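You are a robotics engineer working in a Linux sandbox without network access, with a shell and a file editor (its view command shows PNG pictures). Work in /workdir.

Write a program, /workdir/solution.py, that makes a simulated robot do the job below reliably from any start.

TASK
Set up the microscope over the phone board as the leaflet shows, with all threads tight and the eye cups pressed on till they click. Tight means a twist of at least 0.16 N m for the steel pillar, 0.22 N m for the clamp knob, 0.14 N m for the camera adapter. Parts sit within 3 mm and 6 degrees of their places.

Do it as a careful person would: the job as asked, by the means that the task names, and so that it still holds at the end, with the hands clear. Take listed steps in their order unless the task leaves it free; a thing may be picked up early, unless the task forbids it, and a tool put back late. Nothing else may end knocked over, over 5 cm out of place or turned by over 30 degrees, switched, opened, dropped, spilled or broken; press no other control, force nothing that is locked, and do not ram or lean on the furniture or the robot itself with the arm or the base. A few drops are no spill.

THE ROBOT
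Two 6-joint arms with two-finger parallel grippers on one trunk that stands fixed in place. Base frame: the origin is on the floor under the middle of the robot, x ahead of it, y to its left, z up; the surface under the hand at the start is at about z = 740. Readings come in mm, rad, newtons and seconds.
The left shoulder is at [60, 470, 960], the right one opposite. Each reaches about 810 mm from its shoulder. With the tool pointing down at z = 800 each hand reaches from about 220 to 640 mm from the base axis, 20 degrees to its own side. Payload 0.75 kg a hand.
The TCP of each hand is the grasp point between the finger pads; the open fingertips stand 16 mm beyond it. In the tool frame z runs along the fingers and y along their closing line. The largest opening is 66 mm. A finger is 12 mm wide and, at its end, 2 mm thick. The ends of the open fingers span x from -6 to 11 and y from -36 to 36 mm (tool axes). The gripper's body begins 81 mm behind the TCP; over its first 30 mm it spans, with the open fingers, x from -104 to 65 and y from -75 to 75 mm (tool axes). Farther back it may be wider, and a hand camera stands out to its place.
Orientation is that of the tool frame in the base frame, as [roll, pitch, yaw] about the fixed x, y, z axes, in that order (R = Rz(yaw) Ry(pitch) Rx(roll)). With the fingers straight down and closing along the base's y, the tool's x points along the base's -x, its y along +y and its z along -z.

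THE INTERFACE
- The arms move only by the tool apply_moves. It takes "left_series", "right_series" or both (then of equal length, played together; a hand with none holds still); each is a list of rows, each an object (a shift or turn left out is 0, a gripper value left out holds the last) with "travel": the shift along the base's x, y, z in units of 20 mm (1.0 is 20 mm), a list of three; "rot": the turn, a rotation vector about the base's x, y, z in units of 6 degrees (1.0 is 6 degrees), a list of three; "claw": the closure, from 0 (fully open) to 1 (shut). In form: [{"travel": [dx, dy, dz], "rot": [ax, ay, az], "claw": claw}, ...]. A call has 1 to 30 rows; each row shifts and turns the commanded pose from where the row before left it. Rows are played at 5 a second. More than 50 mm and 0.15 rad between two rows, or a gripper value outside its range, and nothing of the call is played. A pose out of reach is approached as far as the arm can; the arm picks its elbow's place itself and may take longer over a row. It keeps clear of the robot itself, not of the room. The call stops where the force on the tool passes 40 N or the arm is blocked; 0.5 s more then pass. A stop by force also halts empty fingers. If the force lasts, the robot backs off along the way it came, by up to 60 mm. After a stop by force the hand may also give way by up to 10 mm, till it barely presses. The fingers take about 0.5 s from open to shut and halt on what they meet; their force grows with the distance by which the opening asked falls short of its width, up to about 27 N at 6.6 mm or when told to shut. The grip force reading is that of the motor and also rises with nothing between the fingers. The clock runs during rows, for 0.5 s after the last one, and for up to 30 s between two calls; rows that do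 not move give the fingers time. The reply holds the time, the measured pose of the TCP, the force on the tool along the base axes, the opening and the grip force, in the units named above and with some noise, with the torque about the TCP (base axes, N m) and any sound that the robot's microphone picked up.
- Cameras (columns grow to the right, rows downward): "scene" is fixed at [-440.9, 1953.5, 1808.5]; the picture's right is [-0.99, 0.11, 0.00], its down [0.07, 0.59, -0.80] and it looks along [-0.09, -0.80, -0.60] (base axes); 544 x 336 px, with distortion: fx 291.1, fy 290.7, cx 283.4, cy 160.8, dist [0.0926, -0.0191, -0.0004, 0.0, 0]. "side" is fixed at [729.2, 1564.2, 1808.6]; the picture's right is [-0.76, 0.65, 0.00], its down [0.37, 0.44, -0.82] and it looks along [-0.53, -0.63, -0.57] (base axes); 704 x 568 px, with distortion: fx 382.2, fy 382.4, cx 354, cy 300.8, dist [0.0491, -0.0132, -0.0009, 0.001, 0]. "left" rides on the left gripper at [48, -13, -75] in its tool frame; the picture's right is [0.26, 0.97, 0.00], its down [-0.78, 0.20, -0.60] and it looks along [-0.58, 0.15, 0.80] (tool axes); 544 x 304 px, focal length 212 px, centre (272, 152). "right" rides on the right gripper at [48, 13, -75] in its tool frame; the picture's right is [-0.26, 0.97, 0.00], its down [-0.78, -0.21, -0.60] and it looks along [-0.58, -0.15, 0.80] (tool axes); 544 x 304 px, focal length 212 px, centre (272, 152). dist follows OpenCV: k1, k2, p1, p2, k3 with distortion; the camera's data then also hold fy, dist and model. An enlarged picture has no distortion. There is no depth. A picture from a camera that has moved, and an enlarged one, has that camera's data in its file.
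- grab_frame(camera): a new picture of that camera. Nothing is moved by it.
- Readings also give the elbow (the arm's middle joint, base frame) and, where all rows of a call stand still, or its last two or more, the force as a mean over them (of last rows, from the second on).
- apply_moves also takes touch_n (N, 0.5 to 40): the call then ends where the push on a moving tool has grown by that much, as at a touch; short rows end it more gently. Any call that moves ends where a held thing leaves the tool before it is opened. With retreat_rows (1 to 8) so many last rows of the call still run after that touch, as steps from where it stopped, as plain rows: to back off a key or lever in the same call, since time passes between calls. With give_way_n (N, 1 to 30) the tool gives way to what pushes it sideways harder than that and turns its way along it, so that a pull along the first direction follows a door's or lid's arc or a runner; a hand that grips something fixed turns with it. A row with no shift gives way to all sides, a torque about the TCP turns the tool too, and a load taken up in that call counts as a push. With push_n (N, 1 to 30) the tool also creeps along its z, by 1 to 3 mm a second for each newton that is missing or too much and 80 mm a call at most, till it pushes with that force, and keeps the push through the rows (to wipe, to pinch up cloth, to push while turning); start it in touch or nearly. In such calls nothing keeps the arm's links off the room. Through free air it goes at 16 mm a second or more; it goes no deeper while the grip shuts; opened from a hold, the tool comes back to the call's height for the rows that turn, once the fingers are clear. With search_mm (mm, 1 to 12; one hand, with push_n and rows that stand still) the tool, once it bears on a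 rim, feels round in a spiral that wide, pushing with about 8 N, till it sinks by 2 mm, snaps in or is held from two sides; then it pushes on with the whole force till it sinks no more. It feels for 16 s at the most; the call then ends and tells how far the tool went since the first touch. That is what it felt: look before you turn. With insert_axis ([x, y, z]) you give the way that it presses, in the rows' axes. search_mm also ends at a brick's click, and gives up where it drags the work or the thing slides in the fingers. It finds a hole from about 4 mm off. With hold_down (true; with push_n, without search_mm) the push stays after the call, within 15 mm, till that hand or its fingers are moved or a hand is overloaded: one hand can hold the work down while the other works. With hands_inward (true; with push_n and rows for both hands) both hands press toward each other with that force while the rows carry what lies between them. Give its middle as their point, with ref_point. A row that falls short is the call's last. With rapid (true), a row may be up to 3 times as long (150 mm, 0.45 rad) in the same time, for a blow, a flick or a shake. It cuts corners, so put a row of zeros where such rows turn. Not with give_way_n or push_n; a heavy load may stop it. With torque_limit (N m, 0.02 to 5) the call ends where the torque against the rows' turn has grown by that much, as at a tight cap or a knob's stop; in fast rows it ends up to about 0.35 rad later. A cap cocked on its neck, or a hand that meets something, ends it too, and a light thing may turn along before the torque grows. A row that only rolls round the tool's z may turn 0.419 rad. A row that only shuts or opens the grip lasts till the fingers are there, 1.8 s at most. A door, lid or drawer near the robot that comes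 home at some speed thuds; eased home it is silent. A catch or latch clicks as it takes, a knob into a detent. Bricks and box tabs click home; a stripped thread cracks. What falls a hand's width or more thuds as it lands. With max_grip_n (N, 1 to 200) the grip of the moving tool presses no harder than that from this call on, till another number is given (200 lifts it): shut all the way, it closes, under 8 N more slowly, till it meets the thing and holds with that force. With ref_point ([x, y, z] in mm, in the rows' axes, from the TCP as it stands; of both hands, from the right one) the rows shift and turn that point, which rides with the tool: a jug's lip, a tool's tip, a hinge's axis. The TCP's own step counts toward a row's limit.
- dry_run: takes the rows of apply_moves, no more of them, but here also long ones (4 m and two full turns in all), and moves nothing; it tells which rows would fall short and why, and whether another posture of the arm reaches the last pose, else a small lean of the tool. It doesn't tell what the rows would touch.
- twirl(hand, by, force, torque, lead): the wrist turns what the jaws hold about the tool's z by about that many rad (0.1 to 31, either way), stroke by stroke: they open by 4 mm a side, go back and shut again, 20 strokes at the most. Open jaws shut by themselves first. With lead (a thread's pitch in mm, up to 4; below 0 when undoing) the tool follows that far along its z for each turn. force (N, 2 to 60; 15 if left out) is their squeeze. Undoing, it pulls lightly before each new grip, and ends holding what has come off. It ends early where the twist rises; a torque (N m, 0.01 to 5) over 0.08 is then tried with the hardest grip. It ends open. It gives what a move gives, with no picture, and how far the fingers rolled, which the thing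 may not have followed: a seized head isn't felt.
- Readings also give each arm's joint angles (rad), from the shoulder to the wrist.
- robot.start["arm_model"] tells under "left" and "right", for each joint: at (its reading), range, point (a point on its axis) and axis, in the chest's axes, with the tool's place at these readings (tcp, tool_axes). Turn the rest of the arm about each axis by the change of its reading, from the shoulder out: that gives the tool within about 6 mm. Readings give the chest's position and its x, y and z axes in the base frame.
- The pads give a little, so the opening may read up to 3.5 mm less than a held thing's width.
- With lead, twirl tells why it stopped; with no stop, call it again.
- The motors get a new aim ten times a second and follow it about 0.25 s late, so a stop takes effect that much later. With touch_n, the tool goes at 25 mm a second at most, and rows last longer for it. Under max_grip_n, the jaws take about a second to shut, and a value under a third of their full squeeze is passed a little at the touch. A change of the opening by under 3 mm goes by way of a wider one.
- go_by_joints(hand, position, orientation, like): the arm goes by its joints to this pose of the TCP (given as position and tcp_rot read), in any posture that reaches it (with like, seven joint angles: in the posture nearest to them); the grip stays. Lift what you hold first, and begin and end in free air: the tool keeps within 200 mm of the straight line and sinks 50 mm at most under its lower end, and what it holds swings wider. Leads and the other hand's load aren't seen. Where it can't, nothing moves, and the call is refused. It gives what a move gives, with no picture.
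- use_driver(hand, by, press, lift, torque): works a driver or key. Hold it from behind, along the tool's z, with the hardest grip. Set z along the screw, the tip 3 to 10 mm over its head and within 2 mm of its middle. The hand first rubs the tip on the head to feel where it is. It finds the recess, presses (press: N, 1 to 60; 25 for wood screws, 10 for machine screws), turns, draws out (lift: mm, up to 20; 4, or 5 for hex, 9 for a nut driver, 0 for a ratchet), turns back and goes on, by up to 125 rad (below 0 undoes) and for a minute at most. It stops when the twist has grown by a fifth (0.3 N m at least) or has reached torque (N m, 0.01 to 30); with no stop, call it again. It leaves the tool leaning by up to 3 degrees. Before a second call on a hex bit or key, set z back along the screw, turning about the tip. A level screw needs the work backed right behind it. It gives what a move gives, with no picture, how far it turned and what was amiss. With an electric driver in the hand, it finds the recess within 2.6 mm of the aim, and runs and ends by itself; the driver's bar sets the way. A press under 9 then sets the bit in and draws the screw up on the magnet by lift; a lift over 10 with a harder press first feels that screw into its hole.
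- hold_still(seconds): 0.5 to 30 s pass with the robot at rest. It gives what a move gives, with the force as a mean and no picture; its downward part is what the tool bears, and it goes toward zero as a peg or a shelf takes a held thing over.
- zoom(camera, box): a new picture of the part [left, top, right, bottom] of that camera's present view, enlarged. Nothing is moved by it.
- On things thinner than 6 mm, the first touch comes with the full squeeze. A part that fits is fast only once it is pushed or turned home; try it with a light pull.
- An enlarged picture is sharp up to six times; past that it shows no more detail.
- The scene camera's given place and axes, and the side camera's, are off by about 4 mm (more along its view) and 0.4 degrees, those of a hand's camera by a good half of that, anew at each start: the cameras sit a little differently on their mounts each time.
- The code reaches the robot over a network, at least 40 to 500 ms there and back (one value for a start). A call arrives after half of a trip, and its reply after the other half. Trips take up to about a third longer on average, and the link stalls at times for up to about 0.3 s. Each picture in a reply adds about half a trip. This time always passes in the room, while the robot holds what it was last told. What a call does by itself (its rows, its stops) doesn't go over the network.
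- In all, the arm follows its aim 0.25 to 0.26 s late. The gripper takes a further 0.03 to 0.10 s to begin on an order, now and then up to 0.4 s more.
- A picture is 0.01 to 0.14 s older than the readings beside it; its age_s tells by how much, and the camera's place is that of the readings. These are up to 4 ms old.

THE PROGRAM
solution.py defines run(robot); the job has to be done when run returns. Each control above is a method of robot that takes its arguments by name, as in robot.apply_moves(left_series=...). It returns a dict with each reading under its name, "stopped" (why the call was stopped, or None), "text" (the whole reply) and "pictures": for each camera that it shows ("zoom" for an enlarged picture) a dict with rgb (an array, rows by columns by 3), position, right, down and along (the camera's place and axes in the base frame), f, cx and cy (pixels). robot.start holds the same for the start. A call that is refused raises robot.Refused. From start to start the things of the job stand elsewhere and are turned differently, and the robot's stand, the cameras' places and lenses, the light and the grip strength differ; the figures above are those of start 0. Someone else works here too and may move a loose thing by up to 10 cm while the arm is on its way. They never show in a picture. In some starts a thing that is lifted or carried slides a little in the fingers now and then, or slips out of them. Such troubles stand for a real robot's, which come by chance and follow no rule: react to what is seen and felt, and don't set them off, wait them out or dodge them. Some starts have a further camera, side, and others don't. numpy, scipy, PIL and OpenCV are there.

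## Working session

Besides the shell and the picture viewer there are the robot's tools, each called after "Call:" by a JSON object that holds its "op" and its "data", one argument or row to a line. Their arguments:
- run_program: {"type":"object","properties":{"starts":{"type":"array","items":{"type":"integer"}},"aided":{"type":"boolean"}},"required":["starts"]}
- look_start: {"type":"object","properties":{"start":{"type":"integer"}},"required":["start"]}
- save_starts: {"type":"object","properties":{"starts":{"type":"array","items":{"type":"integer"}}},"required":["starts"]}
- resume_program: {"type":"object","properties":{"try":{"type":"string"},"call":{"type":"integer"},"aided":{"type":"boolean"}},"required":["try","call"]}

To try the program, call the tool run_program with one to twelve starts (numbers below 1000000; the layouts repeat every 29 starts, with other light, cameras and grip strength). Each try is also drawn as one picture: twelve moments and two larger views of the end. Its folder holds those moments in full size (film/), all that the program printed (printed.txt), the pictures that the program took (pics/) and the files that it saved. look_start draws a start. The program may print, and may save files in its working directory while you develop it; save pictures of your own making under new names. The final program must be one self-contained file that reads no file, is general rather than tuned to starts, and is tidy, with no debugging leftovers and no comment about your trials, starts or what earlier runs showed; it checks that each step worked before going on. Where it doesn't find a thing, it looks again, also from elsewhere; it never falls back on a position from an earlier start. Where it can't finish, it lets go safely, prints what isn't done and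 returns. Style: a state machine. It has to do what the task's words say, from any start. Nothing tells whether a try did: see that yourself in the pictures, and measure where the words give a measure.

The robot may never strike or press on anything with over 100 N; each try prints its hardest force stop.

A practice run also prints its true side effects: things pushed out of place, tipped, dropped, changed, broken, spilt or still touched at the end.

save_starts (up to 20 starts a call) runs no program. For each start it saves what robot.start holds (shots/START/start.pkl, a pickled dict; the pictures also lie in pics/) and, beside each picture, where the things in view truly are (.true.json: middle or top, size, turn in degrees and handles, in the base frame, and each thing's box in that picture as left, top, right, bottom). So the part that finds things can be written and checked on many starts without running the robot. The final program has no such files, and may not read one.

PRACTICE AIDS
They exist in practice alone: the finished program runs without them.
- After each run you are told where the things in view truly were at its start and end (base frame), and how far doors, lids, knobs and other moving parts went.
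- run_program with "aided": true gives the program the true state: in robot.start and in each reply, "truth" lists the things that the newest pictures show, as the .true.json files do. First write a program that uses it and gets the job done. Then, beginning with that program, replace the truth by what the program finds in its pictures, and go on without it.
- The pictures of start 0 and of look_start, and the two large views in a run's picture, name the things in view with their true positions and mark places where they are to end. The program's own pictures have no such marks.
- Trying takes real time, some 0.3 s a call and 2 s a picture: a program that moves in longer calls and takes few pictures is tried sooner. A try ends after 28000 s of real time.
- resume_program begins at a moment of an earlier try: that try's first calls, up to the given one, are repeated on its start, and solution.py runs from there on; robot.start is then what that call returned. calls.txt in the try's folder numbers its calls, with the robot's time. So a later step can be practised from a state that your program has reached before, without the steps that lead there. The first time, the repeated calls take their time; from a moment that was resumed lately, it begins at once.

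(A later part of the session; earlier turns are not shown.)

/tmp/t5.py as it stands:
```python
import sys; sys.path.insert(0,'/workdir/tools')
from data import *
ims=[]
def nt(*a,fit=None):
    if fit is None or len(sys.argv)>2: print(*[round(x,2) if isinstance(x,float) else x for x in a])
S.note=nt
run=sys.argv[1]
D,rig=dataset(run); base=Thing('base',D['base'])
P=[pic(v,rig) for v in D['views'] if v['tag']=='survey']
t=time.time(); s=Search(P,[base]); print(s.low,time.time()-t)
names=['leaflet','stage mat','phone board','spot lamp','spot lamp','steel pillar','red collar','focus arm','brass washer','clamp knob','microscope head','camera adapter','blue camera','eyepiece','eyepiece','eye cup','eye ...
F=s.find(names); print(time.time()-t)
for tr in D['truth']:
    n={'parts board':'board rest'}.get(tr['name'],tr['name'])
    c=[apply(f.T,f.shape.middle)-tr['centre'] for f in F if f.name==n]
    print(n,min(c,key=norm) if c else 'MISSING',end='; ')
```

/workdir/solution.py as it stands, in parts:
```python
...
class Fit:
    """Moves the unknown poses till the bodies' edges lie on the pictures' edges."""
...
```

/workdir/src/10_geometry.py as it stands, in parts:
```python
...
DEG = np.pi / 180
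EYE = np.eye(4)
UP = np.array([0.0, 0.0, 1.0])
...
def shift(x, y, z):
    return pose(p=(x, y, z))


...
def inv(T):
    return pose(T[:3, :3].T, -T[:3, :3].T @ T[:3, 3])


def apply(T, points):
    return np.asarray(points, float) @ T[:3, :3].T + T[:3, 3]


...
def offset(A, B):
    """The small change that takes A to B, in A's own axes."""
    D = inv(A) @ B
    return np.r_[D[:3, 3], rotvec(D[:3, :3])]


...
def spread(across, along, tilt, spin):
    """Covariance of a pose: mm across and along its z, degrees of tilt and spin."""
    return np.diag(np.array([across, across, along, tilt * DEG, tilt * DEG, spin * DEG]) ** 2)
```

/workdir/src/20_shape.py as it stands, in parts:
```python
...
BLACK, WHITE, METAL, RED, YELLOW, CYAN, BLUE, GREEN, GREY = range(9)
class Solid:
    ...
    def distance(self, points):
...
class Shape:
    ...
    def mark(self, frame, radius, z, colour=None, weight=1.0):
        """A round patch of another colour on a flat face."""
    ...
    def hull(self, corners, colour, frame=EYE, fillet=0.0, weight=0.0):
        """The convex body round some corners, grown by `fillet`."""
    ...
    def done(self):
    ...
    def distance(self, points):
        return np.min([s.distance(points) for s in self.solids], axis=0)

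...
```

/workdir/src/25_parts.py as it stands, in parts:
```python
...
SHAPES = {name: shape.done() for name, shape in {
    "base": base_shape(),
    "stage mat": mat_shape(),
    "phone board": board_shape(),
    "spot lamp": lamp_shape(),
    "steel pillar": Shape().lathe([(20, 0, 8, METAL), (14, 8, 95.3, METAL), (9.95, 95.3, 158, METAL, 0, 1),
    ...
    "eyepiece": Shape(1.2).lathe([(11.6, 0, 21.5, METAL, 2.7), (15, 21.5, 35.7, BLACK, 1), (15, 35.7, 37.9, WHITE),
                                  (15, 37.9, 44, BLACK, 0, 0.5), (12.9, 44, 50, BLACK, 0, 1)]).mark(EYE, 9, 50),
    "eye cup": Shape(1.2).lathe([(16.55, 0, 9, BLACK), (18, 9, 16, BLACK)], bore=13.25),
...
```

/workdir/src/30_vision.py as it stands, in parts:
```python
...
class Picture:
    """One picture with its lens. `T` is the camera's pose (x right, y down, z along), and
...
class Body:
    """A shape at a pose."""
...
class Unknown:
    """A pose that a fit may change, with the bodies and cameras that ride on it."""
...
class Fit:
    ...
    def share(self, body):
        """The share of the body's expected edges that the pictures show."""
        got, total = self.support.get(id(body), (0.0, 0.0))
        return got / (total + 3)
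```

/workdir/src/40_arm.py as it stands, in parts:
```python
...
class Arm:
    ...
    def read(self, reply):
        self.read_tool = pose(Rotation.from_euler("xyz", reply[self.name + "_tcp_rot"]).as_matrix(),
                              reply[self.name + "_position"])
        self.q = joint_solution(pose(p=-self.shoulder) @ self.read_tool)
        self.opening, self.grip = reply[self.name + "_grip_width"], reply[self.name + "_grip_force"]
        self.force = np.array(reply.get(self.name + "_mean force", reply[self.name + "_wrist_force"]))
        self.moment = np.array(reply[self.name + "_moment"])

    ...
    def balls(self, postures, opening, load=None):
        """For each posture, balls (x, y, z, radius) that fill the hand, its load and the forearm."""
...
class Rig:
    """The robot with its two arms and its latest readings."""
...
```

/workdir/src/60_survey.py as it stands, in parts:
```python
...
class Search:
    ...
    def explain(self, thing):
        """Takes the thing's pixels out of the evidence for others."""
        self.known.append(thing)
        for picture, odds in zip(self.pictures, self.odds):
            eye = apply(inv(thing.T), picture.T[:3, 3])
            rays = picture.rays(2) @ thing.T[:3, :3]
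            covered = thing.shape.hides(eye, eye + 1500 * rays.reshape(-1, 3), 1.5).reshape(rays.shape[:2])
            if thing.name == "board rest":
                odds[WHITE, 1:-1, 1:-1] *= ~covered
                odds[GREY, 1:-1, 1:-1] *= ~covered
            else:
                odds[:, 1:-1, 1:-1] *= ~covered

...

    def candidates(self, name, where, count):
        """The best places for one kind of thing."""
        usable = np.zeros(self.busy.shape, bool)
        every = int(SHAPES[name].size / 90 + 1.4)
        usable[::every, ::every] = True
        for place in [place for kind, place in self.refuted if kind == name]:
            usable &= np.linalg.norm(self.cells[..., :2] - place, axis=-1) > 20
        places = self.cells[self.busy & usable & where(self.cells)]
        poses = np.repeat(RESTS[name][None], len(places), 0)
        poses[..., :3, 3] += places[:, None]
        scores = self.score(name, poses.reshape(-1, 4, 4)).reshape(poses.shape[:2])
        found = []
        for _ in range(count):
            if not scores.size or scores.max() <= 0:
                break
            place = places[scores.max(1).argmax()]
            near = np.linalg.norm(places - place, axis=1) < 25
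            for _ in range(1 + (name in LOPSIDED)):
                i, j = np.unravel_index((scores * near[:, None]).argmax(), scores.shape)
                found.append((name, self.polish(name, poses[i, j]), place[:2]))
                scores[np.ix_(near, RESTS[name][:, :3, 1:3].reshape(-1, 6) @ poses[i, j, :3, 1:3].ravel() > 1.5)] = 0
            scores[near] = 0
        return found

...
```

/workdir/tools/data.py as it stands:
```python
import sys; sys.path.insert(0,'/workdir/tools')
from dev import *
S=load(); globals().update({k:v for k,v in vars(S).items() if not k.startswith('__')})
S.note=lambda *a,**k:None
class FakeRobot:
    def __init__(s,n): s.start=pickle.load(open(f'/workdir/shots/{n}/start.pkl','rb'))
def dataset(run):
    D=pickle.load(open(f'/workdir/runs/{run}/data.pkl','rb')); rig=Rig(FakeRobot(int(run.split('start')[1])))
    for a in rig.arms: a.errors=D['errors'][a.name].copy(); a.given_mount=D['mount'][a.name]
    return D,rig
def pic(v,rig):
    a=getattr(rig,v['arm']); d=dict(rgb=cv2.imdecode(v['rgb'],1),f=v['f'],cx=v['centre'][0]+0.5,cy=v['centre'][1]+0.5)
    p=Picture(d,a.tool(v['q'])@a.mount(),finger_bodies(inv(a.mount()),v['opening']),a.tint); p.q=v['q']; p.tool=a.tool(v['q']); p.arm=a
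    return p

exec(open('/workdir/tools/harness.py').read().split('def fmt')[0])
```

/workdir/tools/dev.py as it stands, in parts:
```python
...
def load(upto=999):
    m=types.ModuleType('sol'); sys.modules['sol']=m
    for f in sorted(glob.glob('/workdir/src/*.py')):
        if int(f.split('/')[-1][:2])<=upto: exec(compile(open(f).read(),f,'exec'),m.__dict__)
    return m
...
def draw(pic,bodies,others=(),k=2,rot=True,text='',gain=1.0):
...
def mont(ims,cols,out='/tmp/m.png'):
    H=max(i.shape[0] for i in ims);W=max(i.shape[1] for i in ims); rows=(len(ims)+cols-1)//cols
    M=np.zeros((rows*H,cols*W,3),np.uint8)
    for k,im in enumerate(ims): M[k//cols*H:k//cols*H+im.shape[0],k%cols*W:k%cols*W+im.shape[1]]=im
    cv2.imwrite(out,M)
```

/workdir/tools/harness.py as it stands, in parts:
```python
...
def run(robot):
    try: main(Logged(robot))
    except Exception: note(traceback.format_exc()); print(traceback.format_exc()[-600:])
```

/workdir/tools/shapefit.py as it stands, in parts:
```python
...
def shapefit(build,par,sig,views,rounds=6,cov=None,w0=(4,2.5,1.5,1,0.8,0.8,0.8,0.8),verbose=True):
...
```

View /tmp/m.png

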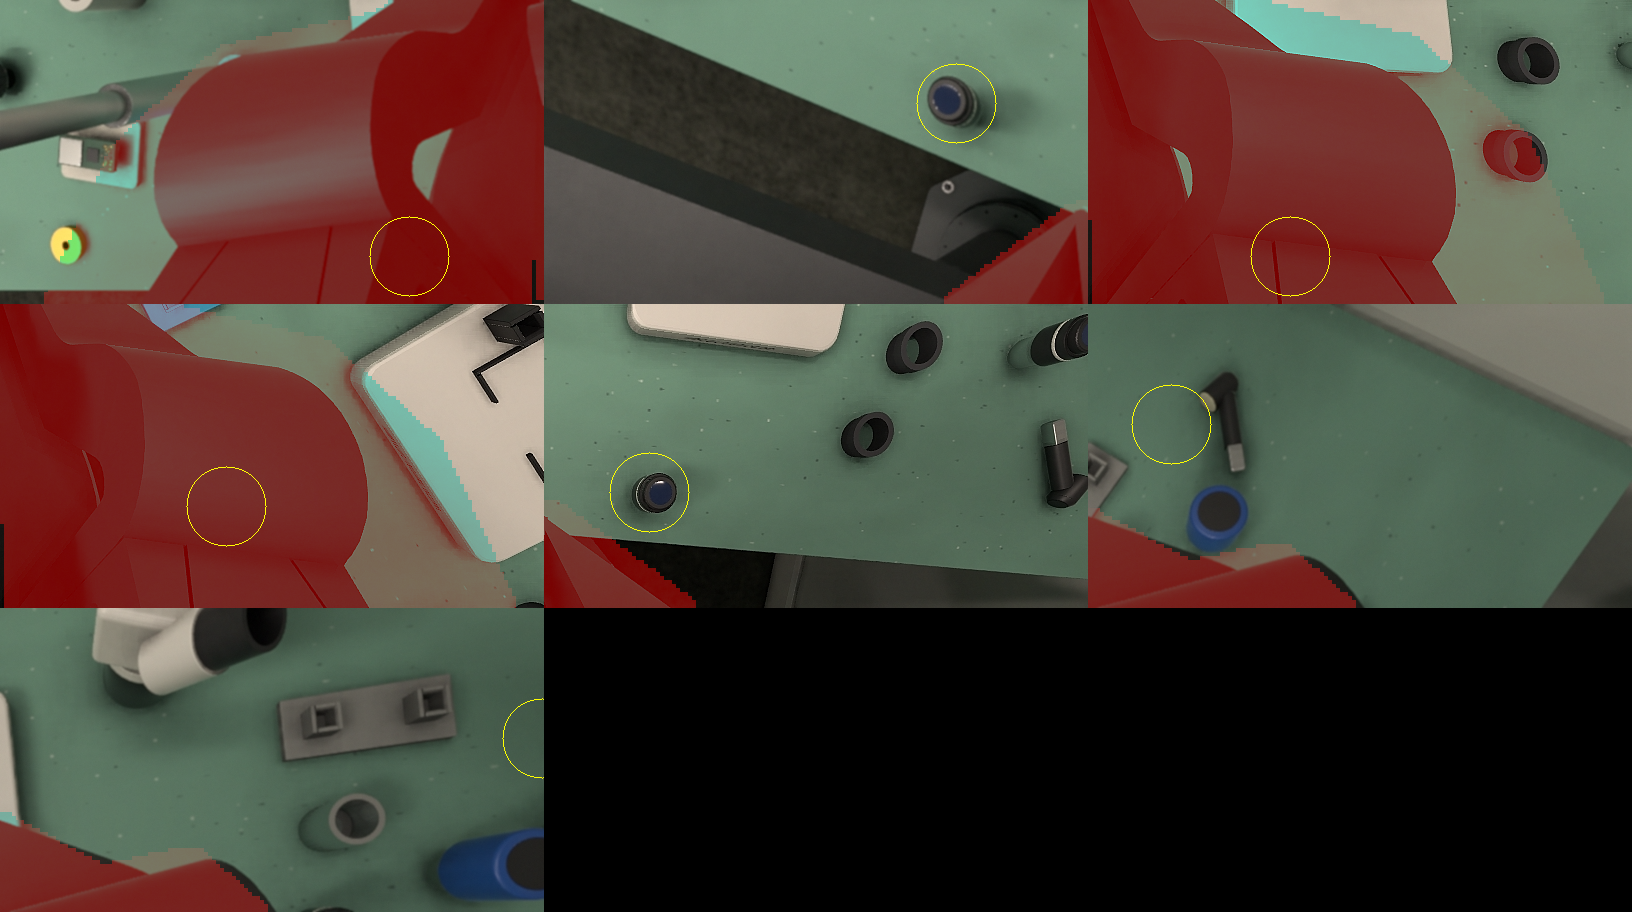

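```bash
cd /workdir; python3 - <<'E'
p='src/60_survey.py'; s=open(p).read()
s=s.replace('''        places = self.cells[self.busy & usable & where(self.cells)]
''','''        usable &= self.busy & where(self.cells)
        alone = self.openness(min(SHAPES[name].size, 70))[usable] ** (3 * (name != "leaflet"))
        places, alone = self.cells[usable][alone > 0.02], alone[alone > 0.02]
''')
s=s.replace("reshape(poses.shape[:2])\n        found","reshape(poses.shape[:2]) * alone[:, None]\n        found")
s=s.replace('''    def candidates(''','''    def openness(self, radius):
        """For each cell, the share of bare table in a ring round it."""
        steps = np.arange(-15, 16) * self.STEP
        ring = (abs(np.hypot(steps, steps[:, None]) - radius - 10) < 8).astype(np.float32)
        bare, seen = (cv2.filter2D(cells.astype(np.float32), -1, ring) for cells in (self.bare, self.seen))
        return np.clip(bare / (seen + 1), 0, 1)

    def candidates(''')
s=s.replace('''        self.known.append(thing)
''','''        self.known.append(thing)
        self.bare |= self.seen & (thing.shape.distance(apply(inv(thing.T), self.cells + 6 * UP)) < 8)
''')
open(p,'w').write(s)
p='src/25_parts.py'; s=open(p).read()
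s=s.replace(".mark(EYE, 9, 50),",".mark(EYE, 9, 50, BLUE),")
open(p,'w').write(s)
E
(OMP_NUM_THREADS=1 python3 /tmp/t5.py 014_start13 v > /tmp/a13 2>&1 &  OMP_NUM_THREADS=1 python3 /tmp/t5.py 014_start0 v >/tmp/a0 2>&1; wait); tail -n 2 /tmp/a13 /tmp/a0; grep found /tmp/a0; grep -c confirm /tmp/a13
```

```text
==> /tmp/a13 <==
60.40755105018616
stage mat [ 5.7   0.47 -1.35]; phone board [6.03 1.06 0.37]; red collar [5.61 1.39 0.65]; focus arm [5.5  1.4  0.77]; brass washer [4.58 1.09 0.46]; microscope head [ 6.05 -0.33  0.73]; eyepiece [ 4.69 -0.41 -0.38]; eyepiece [ 4.31 -0.63 -0.08]; blue camera [ 3.72 -1.13  0.6 ]; spot lamp [ 4.27 -3.67  0.09]; spot lamp [ 5.   -2.17 -1.64]; steel pillar [ 5.41 -0.61  0.88]; clamp knob [3.68 1.57 0.45]; eye cup [ 4.92 -0.38 -0.37]; eye cup [ 4.56 -0.84 -0.16]; camera adapter [ 4.11 -0.67  0.75]; 
==> /tmp/a0 <==
57.73949456214905
stage mat [ 1.75 -0.49 -0.31]; phone board [-1.85  2.98  0.77]; red collar [0.93 4.35 0.89]; focus arm [-0.91  2.78  1.36]; brass washer [-0.91  2.84 -0.02]; microscope head [ 2.39  0.92 -0.46]; eyepiece [2.96 4.32 0.68]; eyepiece [3.02 6.03 0.75]; blue camera [5.51 3.64 0.27]; spot lamp [6.34 6.39 3.14]; spot lamp [ 1.66  0.54 -0.49]; steel pillar [-2.42  4.89  1.79]; clamp knob [-2.21  3.8   2.25]; eye cup [3.84 5.1  0.42]; eye cup [ 1.53  2.56 -0.29]; camera adapter [ 3.69  0.86 -0.15]; found leaflet [745.11  -3.02 739.93] 27799.49 0.79
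found microscope head [ 376.85 -227.56  740.14] 9561.29 0.79
found focus arm [583.67 173.02 741.4 ] 8906.13 0.87
found steel pillar [674.49 212.94 741.29] 2236.57 0.77
found stage mat [320.75  41.49 740.09] 5112.16 0.78
found blue camera [ 497.54 -516.27  740.27] 3993.91 0.9
found lamp holder [ 675.19 -336.64  740.97] 2839.37 0.63
found eye cup [ 538.51 -209.42  739.71] 2575.84 0.88
found red collar [662.92 108.34 740.39] 2565.95 0.93
found eye cup [ 576.84 -410.9   740.42] 2042.09 0.87
found board rest [393.16 304.27 740.09] 1960.48 0.7
found eyepiece [ 608.04 -313.95  740.75] 1320.79 0.84
found clamp knob [369.78 198.81 742.25] 1306.95 0.84
found brass washer [338.09 138.84 739.48] 904.99 0.92
found phone board [393.15 303.97 752.47] 825.99 0.73
found spot lamp [ 665.68 -329.35  759.35] 667.07 0.73
found eyepiece [ 465.96 -355.64  740.68] 566.76 0.6
found camera adapter [ 355.71 -350.11  739.85] 493.43 0.84
found spot lamp [ 305.35 -225.67  744.87] 602.89 0.82
27
```

```bash
cd /workdir; cat > /tmp/t7.py <<'E'
import sys; sys.path.insert(0,'/workdir/tools')
from data import *
def fshape(side,P):
    s=Shape(1.0)
    s.hull([(x, side * y, z) for z, *spans in P for x in spans[:2] for y in spans[2:]], BLACK,weight=1)
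    s.done(); s.edges=s.edges[s.edges[:,2]>-20]; return s
P=((16.5, -0.7, 8.7, 0.1, 1.0), (-42, -11, 21, 5.5, 20))
F={k:fshape(k,P) for k in(1,-1)}
ims=[]; out={'left':[],'right':[]}
for n in range(20):
    rig=Rig(FakeRobot(n))
    for a in rig.arms:
        d=rig.robot.start['pictures'][a.name]; p=Picture(d,a.given_mount)
        B=[Body(F[k],shift(0,k*a.opening/2,0)) for k in F]
        u=Unknown(p.T,spread(2.5,2.5,0.3,0.3),[p]); f=Fit([p],B,[u]); f.run()
        out[a.name].append(np.r_[p.T[:3,3]-a.given_mount[:3,3],offset(a.given_mount,p.T)[3:]/DEG,f.share(B[0]),f.share(B[1])])
        if n<3: ims.append(draw(p,B,k=2,gain=1.8)[150:500,150:950])
for k,v in out.items(): print(k,np.mean(v,0),np.std(v,0))
print(np.sqrt(np.diag(f.cov)))
mont(ims,2)
E
OMP_NUM_THREADS=1 python3 /tmp/t7.py
```

```text
left [-0.4   0.64 -0.58  0.07  0.04 -0.    0.52  0.53] [1.78 1.62 1.35 0.05 0.07 0.23 0.04 0.05]
right [-0.07 -0.66  0.17  0.1  -0.05  0.    0.51  0.48] [1.3  1.24 1.06 0.05 0.06 0.22 0.04 0.04]
[0.61 0.62 1.27 0.   0.   0.  ]
```

View /tmp/m.png

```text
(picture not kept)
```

```bash
cd /workdir; cat tools/shapefit.py; ls runs/009_start3/pics | head -50
```

```text
from dev import *
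S=load(30); globals().update({k:v for k,v in vars(S).items() if not k.startswith('__')})
def shapefit(build,par,sig,views,rounds=6,cov=None,w0=(4,2.5,1.5,1,0.8,0.8,0.8,0.8),verbose=True):
    "views: list of (Picture, T_body[, kwargs]); body poses are refitted per view; par dict, sig dict of prior sigmas"
    names=[k for k in par if sig.get(k,sig.get('*',2))>0]; p0=dict(par); par=dict(par)
    cov=spread(30,30,6,10) if cov is None else cov
    starts=[v[1] for v in views]; Ts=list(starts)
    for rd in range(rounds):
        width=w0[min(rd,len(w0)-1)]
        H=np.diag([1/sig.get(k,sig.get('*',2))**2 for k in names]); g=-H@np.array([par[k]-p0[k] for k in names]); cache={}; bodies=[]; shares=[]
        for i,v in enumerate(views):
            pic=v[0]; kw=v[2] if len(v)>2 else {}; key=str(kw)
            if key not in cache: cache[key]=(build(**par,**kw),[build(**{**par,k:par[k]+1e-3},**kw) for k in names])
            sh,alt=cache[key]
            b=Body(sh,Ts[i]); u=Unknown(Ts[i],cov,[b]); u.start=starts[i]; f=Fit([pic],[b],[u]); f.refine((width*1.5,width)); Ts[i]=b.T; bodies.append(b); shares.append(f.share(b))
            tr=list(f.traces())
            if not tr: continue
            _,_,px,n,w,flow,idx=tr[0]; J=np.einsum('nk,nkj->nj',n,flow); T=inv(pic.T)@b.T; Jp=np.zeros((len(px),len(names)))
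            for j,a in enumerate(alt):
                if a.edges.shape!=sh.edges.shape: continue
                p2,_,_,_,i2=a.outline(inv(T)[:3,3]); pos=np.clip(np.searchsorted(i2,idx),0,len(i2)-1)
                Jp[:,j]=np.where(i2[pos]==idx,((pic.project(apply(T,p2[pos]))-px)*n).sum(1)/1e-3,0)
            pl,cl=pic.crossings(px,n,int(2.5*width+2)); m=cl*np.exp(-0.5*(pl/width)**2); fo=m.sum(1); tw=w*fo/(fo+0.25)*0.25/width**2; gap=(m*pl).sum(1)/(fo+1e-9)
            A=(J.T*tw)@J+u.info; Bm=(J.T*tw)@Jp; Ai=np.linalg.inv(A)
            H=H+(Jp.T*tw)@Jp-Bm.T@Ai@Bm; g=g+Jp.T@(tw*gap)-Bm.T@Ai@(J.T@(tw*gap)-u.info@offset(u.start,u.T))
        d=np.linalg.solve(H,g)*1.3
        for k,x in zip(names,d): par[k]+=x
    sd=np.sqrt(np.diag(np.linalg.inv(H)))
    if verbose: print(', '.join(f'{k}={par[k]:.2f}({s:.2f})' for k,s in zip(names,sd))); print('shares',np.array(shares))
    return par,bodies
def locate(pic,shape,T,cov):
    b=Body(shape,T); u=Unknown(T,cov,[b]); f=Fit([pic],[b],[u]); e=f.run(); return b.T,f.share(b),e
def locate_cam(pic,shape,T,cov=None):
    "the error is taken as a turn about the camera"
    b=Body(shape,T); u=Unknown(pic.T,spread(6,6,3,2) if cov is None else cov,[b]); f=Fit([pic],[b],[u]); e=f.run(); return b.T,f.share(b),e
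000_left.json
000_left.png
000_right.json
000_right.png
000_scene.json
000_scene.png
000_side.json
000_side.png
005_right.json
005_right.png
006_zoom.json
006_zoom.png
008_right.json
008_right.png
009_zoom.json
009_zoom.png
012_right.json
012_right.png
013_zoom.json
013_zoom.png
015_right.json
015_right.png
016_zoom.json
016_zoom.png
020_left.json
020_left.png
021_zoom.json
021_zoom.png
023_left.json
023_left.png
024_zoom.json
024_zoom.png
026_left.json
026_left.png
027_zoom.json
027_zoom.png
030_left.json
030_left.png
031_zoom.json
031_zoom.png
036_zoom.json
036_zoom.png
039_zoom.json
039_zoom.png
041_zoom.json
041_zoom.png
045_zoom.json
045_zoom.png
048_zoom.json
048_zoom.png
```

```bash
cd /workdir; cat > /tmp/t8.py <<'E'
import sys; sys.path.insert(0,'/workdir/tools')
from shapefit import *
import data
def build(z0,x0,x1,y0,y1,bx0,bx1,by0,by1,opening=66):
    s=Shape(1.0)
    for side in(1,-1):
        P=((z0,x0,x1,y0,y1),(-16,bx0,bx1,by0,by1))
        s.hull([(x, side * (y+opening/2), z) for z, *spans in P for x in spans[:2] for y in spans[2:]], BLACK,weight=1)
    s.done(); e=s.edges; mid=e[:,2]>-15.5
    # keep the tip edge on the pad side, the inner -x edge and the outer +x edge
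    n=e[:,6:9]+e[:,9:12]; inner=n[:,1]*np.sign(e[:,1])<-0.5; outer=n[:,1]*np.sign(e[:,1])>0.5
    s.edges=e[mid&((inner&(n[:,2]>0.7))|(inner&(n[:,0]<-0.5))|(outer&(n[:,0]>0.5)))]; return s
views=[]
for n in range(20):
    rig=data.Rig(data.FakeRobot(n))
    for a in rig.arms: views.append((Picture(rig.robot.start['pictures'][a.name],a.given_mount),EYE))
par=dict(z0=16.2,x0=-0.7,x1=8.7,y0=0.1,y1=1.0,bx0=-6.4,bx1=15.5,by0=1.5,by1=11.5)
par,B=shapefit(build,par,{'*':3,'z0':0.3,'y1':0.5},views,rounds=7,cov=spread(1.8,1.8,0.05,0.3))
o=np.array([offset(EYE,b.T) for b in B]); print(o[0::2].mean(0),o[1::2].mean(0),o.std(0))
mont([draw(v[0],[b],k=2,gain=1.8)[150:500,150:950] for v,b in list(zip(views,B))[:4]],2)
E
OMP_NUM_THREADS=1 python3 /tmp/t8.py
```

```text
z0=15.99(0.29), x0=-1.34(0.39), x1=8.56(0.34), y0=-0.06(0.15), y1=1.29(0.46), bx0=-12.31(0.61), bx1=14.86(0.43), by0=2.82(0.28), by1=15.86(1.05)
shares [0.88 0.9  0.91 0.9  0.91 0.94 0.94 0.94 0.94 0.95 0.95 0.91 0.9  0.94 0.88 0.94 0.94 0.86 0.91 0.92 0.91 0.93 0.92 0.86 0.93 0.94 0.94 0.95 0.94 0.94 0.87 0.94 0.92 0.95 0.89 0.95 0.9  0.93 0.86
 0.95]
[-0.61 -0.12  0.47  0.   -0.   -0.  ] [ 0.47 -0.15 -0.78 -0.    0.    0.  ] [1.69 1.51 1.65 0.   0.   0.  ]
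```

View /tmp/m.png

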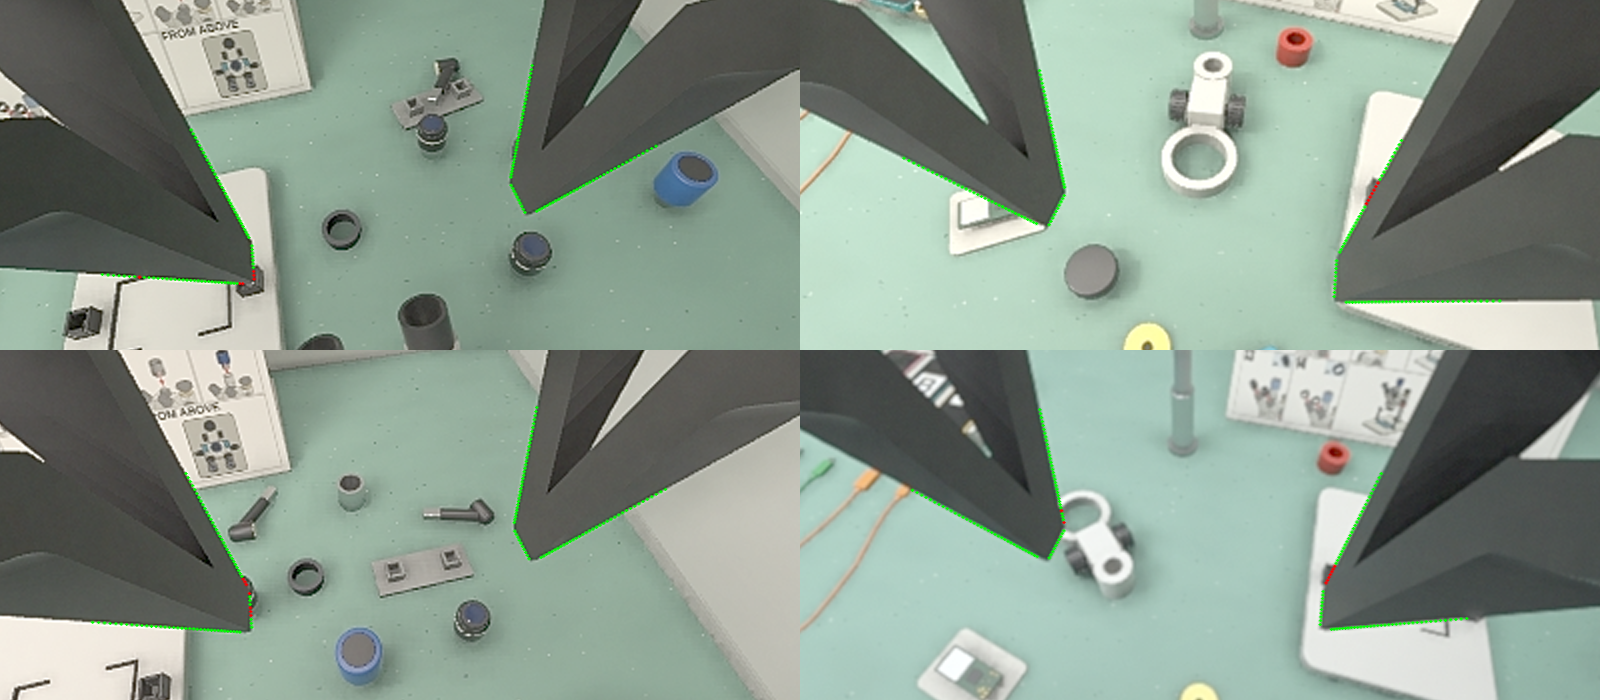

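```bash
cd /workdir; python3 - <<'E'
import pickle,numpy as np
f=open('runs/014_start0/calls.pkl','rb'); L=[]
while True:
    try: L.append(pickle.load(f))
    except EOFError: break
for i in (118,119,120,121,122):
    n,kw,r=L[i]; print(i,n,r.get('right_position'),r.get('right_joint angles'),r.get('right_elbow'),len(kw.get('right_series',[])))
print(list(L[121][2].keys()))
qs=np.array([r['right_joint angles'] for run in [L] for n,kw,r in run if 'right_joint angles' in r]); print(qs[(abs(qs[:,6])>2.2)][:,[3,5,6]].round(1).tolist())
E
```

```text
118 apply_moves [269.2, -273.9, 782.3] [0.881, 0.234, 0.0, 2.382, -0.372, 0.525, 0.342] [141.0, -372.8, 1236.9] 18
119 zoom None None None 0
120 apply_moves [271.3, -276.1, 819.7] [1.077, 0.216, 0.0, 2.314, -0.667, 0.864, -2.452] [121.4, -360.8, 1240.3] 30
121 apply_moves [264.5, -269.1, 800.4] [1.087, 0.295, 0.0, 2.279, -0.625, 0.852, -2.531] [125.7, -339.4, 1228.6] 2
122 apply_moves [449.2, -119.7, 905.8] [0.97, 0.475, 0.0, 1.607, -0.887, 0.916, -0.607] [169.7, -313.9, 1199.1] 30
['stopped', 'text', 'time_s', 'left_position', 'left_tcp_rot', 'left_wrist_force', 'left_moment', 'left_grip_width', 'left_grip_force', 'left_joint angles', 'left_elbow', 'right_position', 'right_tcp_rot', 'right_wrist_force', 'right_moment', 'right_grip_width', 'right_grip_force', 'right_joint angles', 'right_elbow', 'right hand out of reach, approached as far as the arm can', "right joints allow a turn about the tool's z of", 'chest position', 'chest axes', 'truth', 'pictures']
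[[2.3, 0.4, -2.3], [1.3, 1.3, -2.7], [2.1, 0.5, -2.6], [1.7, 0.9, -2.4], [1.7, 0.8, -2.4], [1.8, 1.2, -2.6], [1.3, 1.6, 2.6], [1.7, 1.7, 2.3], [2.0, 1.5, 2.2], [1.5, 1.7, 2.6], [2.4, 1.0, -2.7], [1.0, 1.5, -2.5], [1.2, 1.7, -2.6], [1.6, 1.2, -2.3], [1.6, 1.2, -2.6], [1.4, 0.5, 2.5], [2.4, 0.8, 2.6], [2.5, 1.0, 2.5], [2.3, 0.9, -2.5], [2.3, 0.9, -2.5], [1.2, 1.4, -2.4], [1.8, 1.6, 2.5], [1.8, 1.6, 2.6]]
```

```bash
cd /workdir; cat > /tmp/t9.py <<'E'
import sys; sys.path.insert(0,'/workdir/tools')
from data import *
D,rig=dataset('014_start0'); a=rig.right; a.errors*=0
for q in ([1.077, 0.216, 2.314, -0.667, 0.864, -2.452],[1.087, 0.295, 2.279, -0.625, 0.852, -2.531],[0.881, 0.234, 2.382, -0.372, 0.525, 0.342]):
    m,r=a.balls(np.array([q]),0); m=m[0]; print(np.c_[m,r][-12:].round(0).tolist())
d=rig.robot.start['pictures']['side']; im=cv2.resize(d['rgb'][120:420,200:600,::-1],None,fx=3,fy=3,interpolation=cv2.INTER_CUBIC); cv2.imwrite('/tmp/m.png',im)
E
python3 /tmp/t9.py
```

```text
[[227.0, -235.0, 929.0, 30.0], [214.0, -223.0, 960.0, 34.0], [194.0, -266.0, 939.0, 22.0], [177.0, -298.0, 929.0, 30.0], [285.0, -215.0, 898.0, 17.0], [118.0, -362.0, 1240.0, 42.0], [132.0, -337.0, 1199.0, 42.0], [145.0, -312.0, 1158.0, 42.0], [159.0, -286.0, 1117.0, 42.0], [172.0, -261.0, 1077.0, 42.0], [186.0, -236.0, 1036.0, 42.0], [200.0, -210.0, 995.0, 42.0]]
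[[226.0, -226.0, 911.0, 30.0], [215.0, -213.0, 942.0, 34.0], [196.0, -258.0, 924.0, 22.0], [179.0, -291.0, 916.0, 30.0], [281.0, -204.0, 874.0, 17.0], [127.0, -342.0, 1230.0, 42.0], [140.0, -319.0, 1188.0, 42.0], [152.0, -295.0, 1145.0, 42.0], [165.0, -271.0, 1103.0, 42.0], [177.0, -247.0, 1061.0, 42.0], [190.0, -223.0, 1019.0, 42.0], [202.0, -200.0, 977.0, 42.0]]
[[249.0, -262.0, 905.0, 30.0], [243.0, -259.0, 939.0, 34.0], [276.0, -227.0, 916.0, 22.0], [301.0, -202.0, 905.0, 30.0], [211.0, -298.0, 859.0, 17.0], [141.0, -372.0, 1238.0, 42.0], [157.0, -352.0, 1195.0, 42.0], [173.0, -333.0, 1152.0, 42.0], [189.0, -314.0, 1108.0, 42.0], [205.0, -294.0, 1065.0, 42.0], [221.0, -275.0, 1022.0, 42.0], [237.0, -256.0, 979.0, 42.0]]
```

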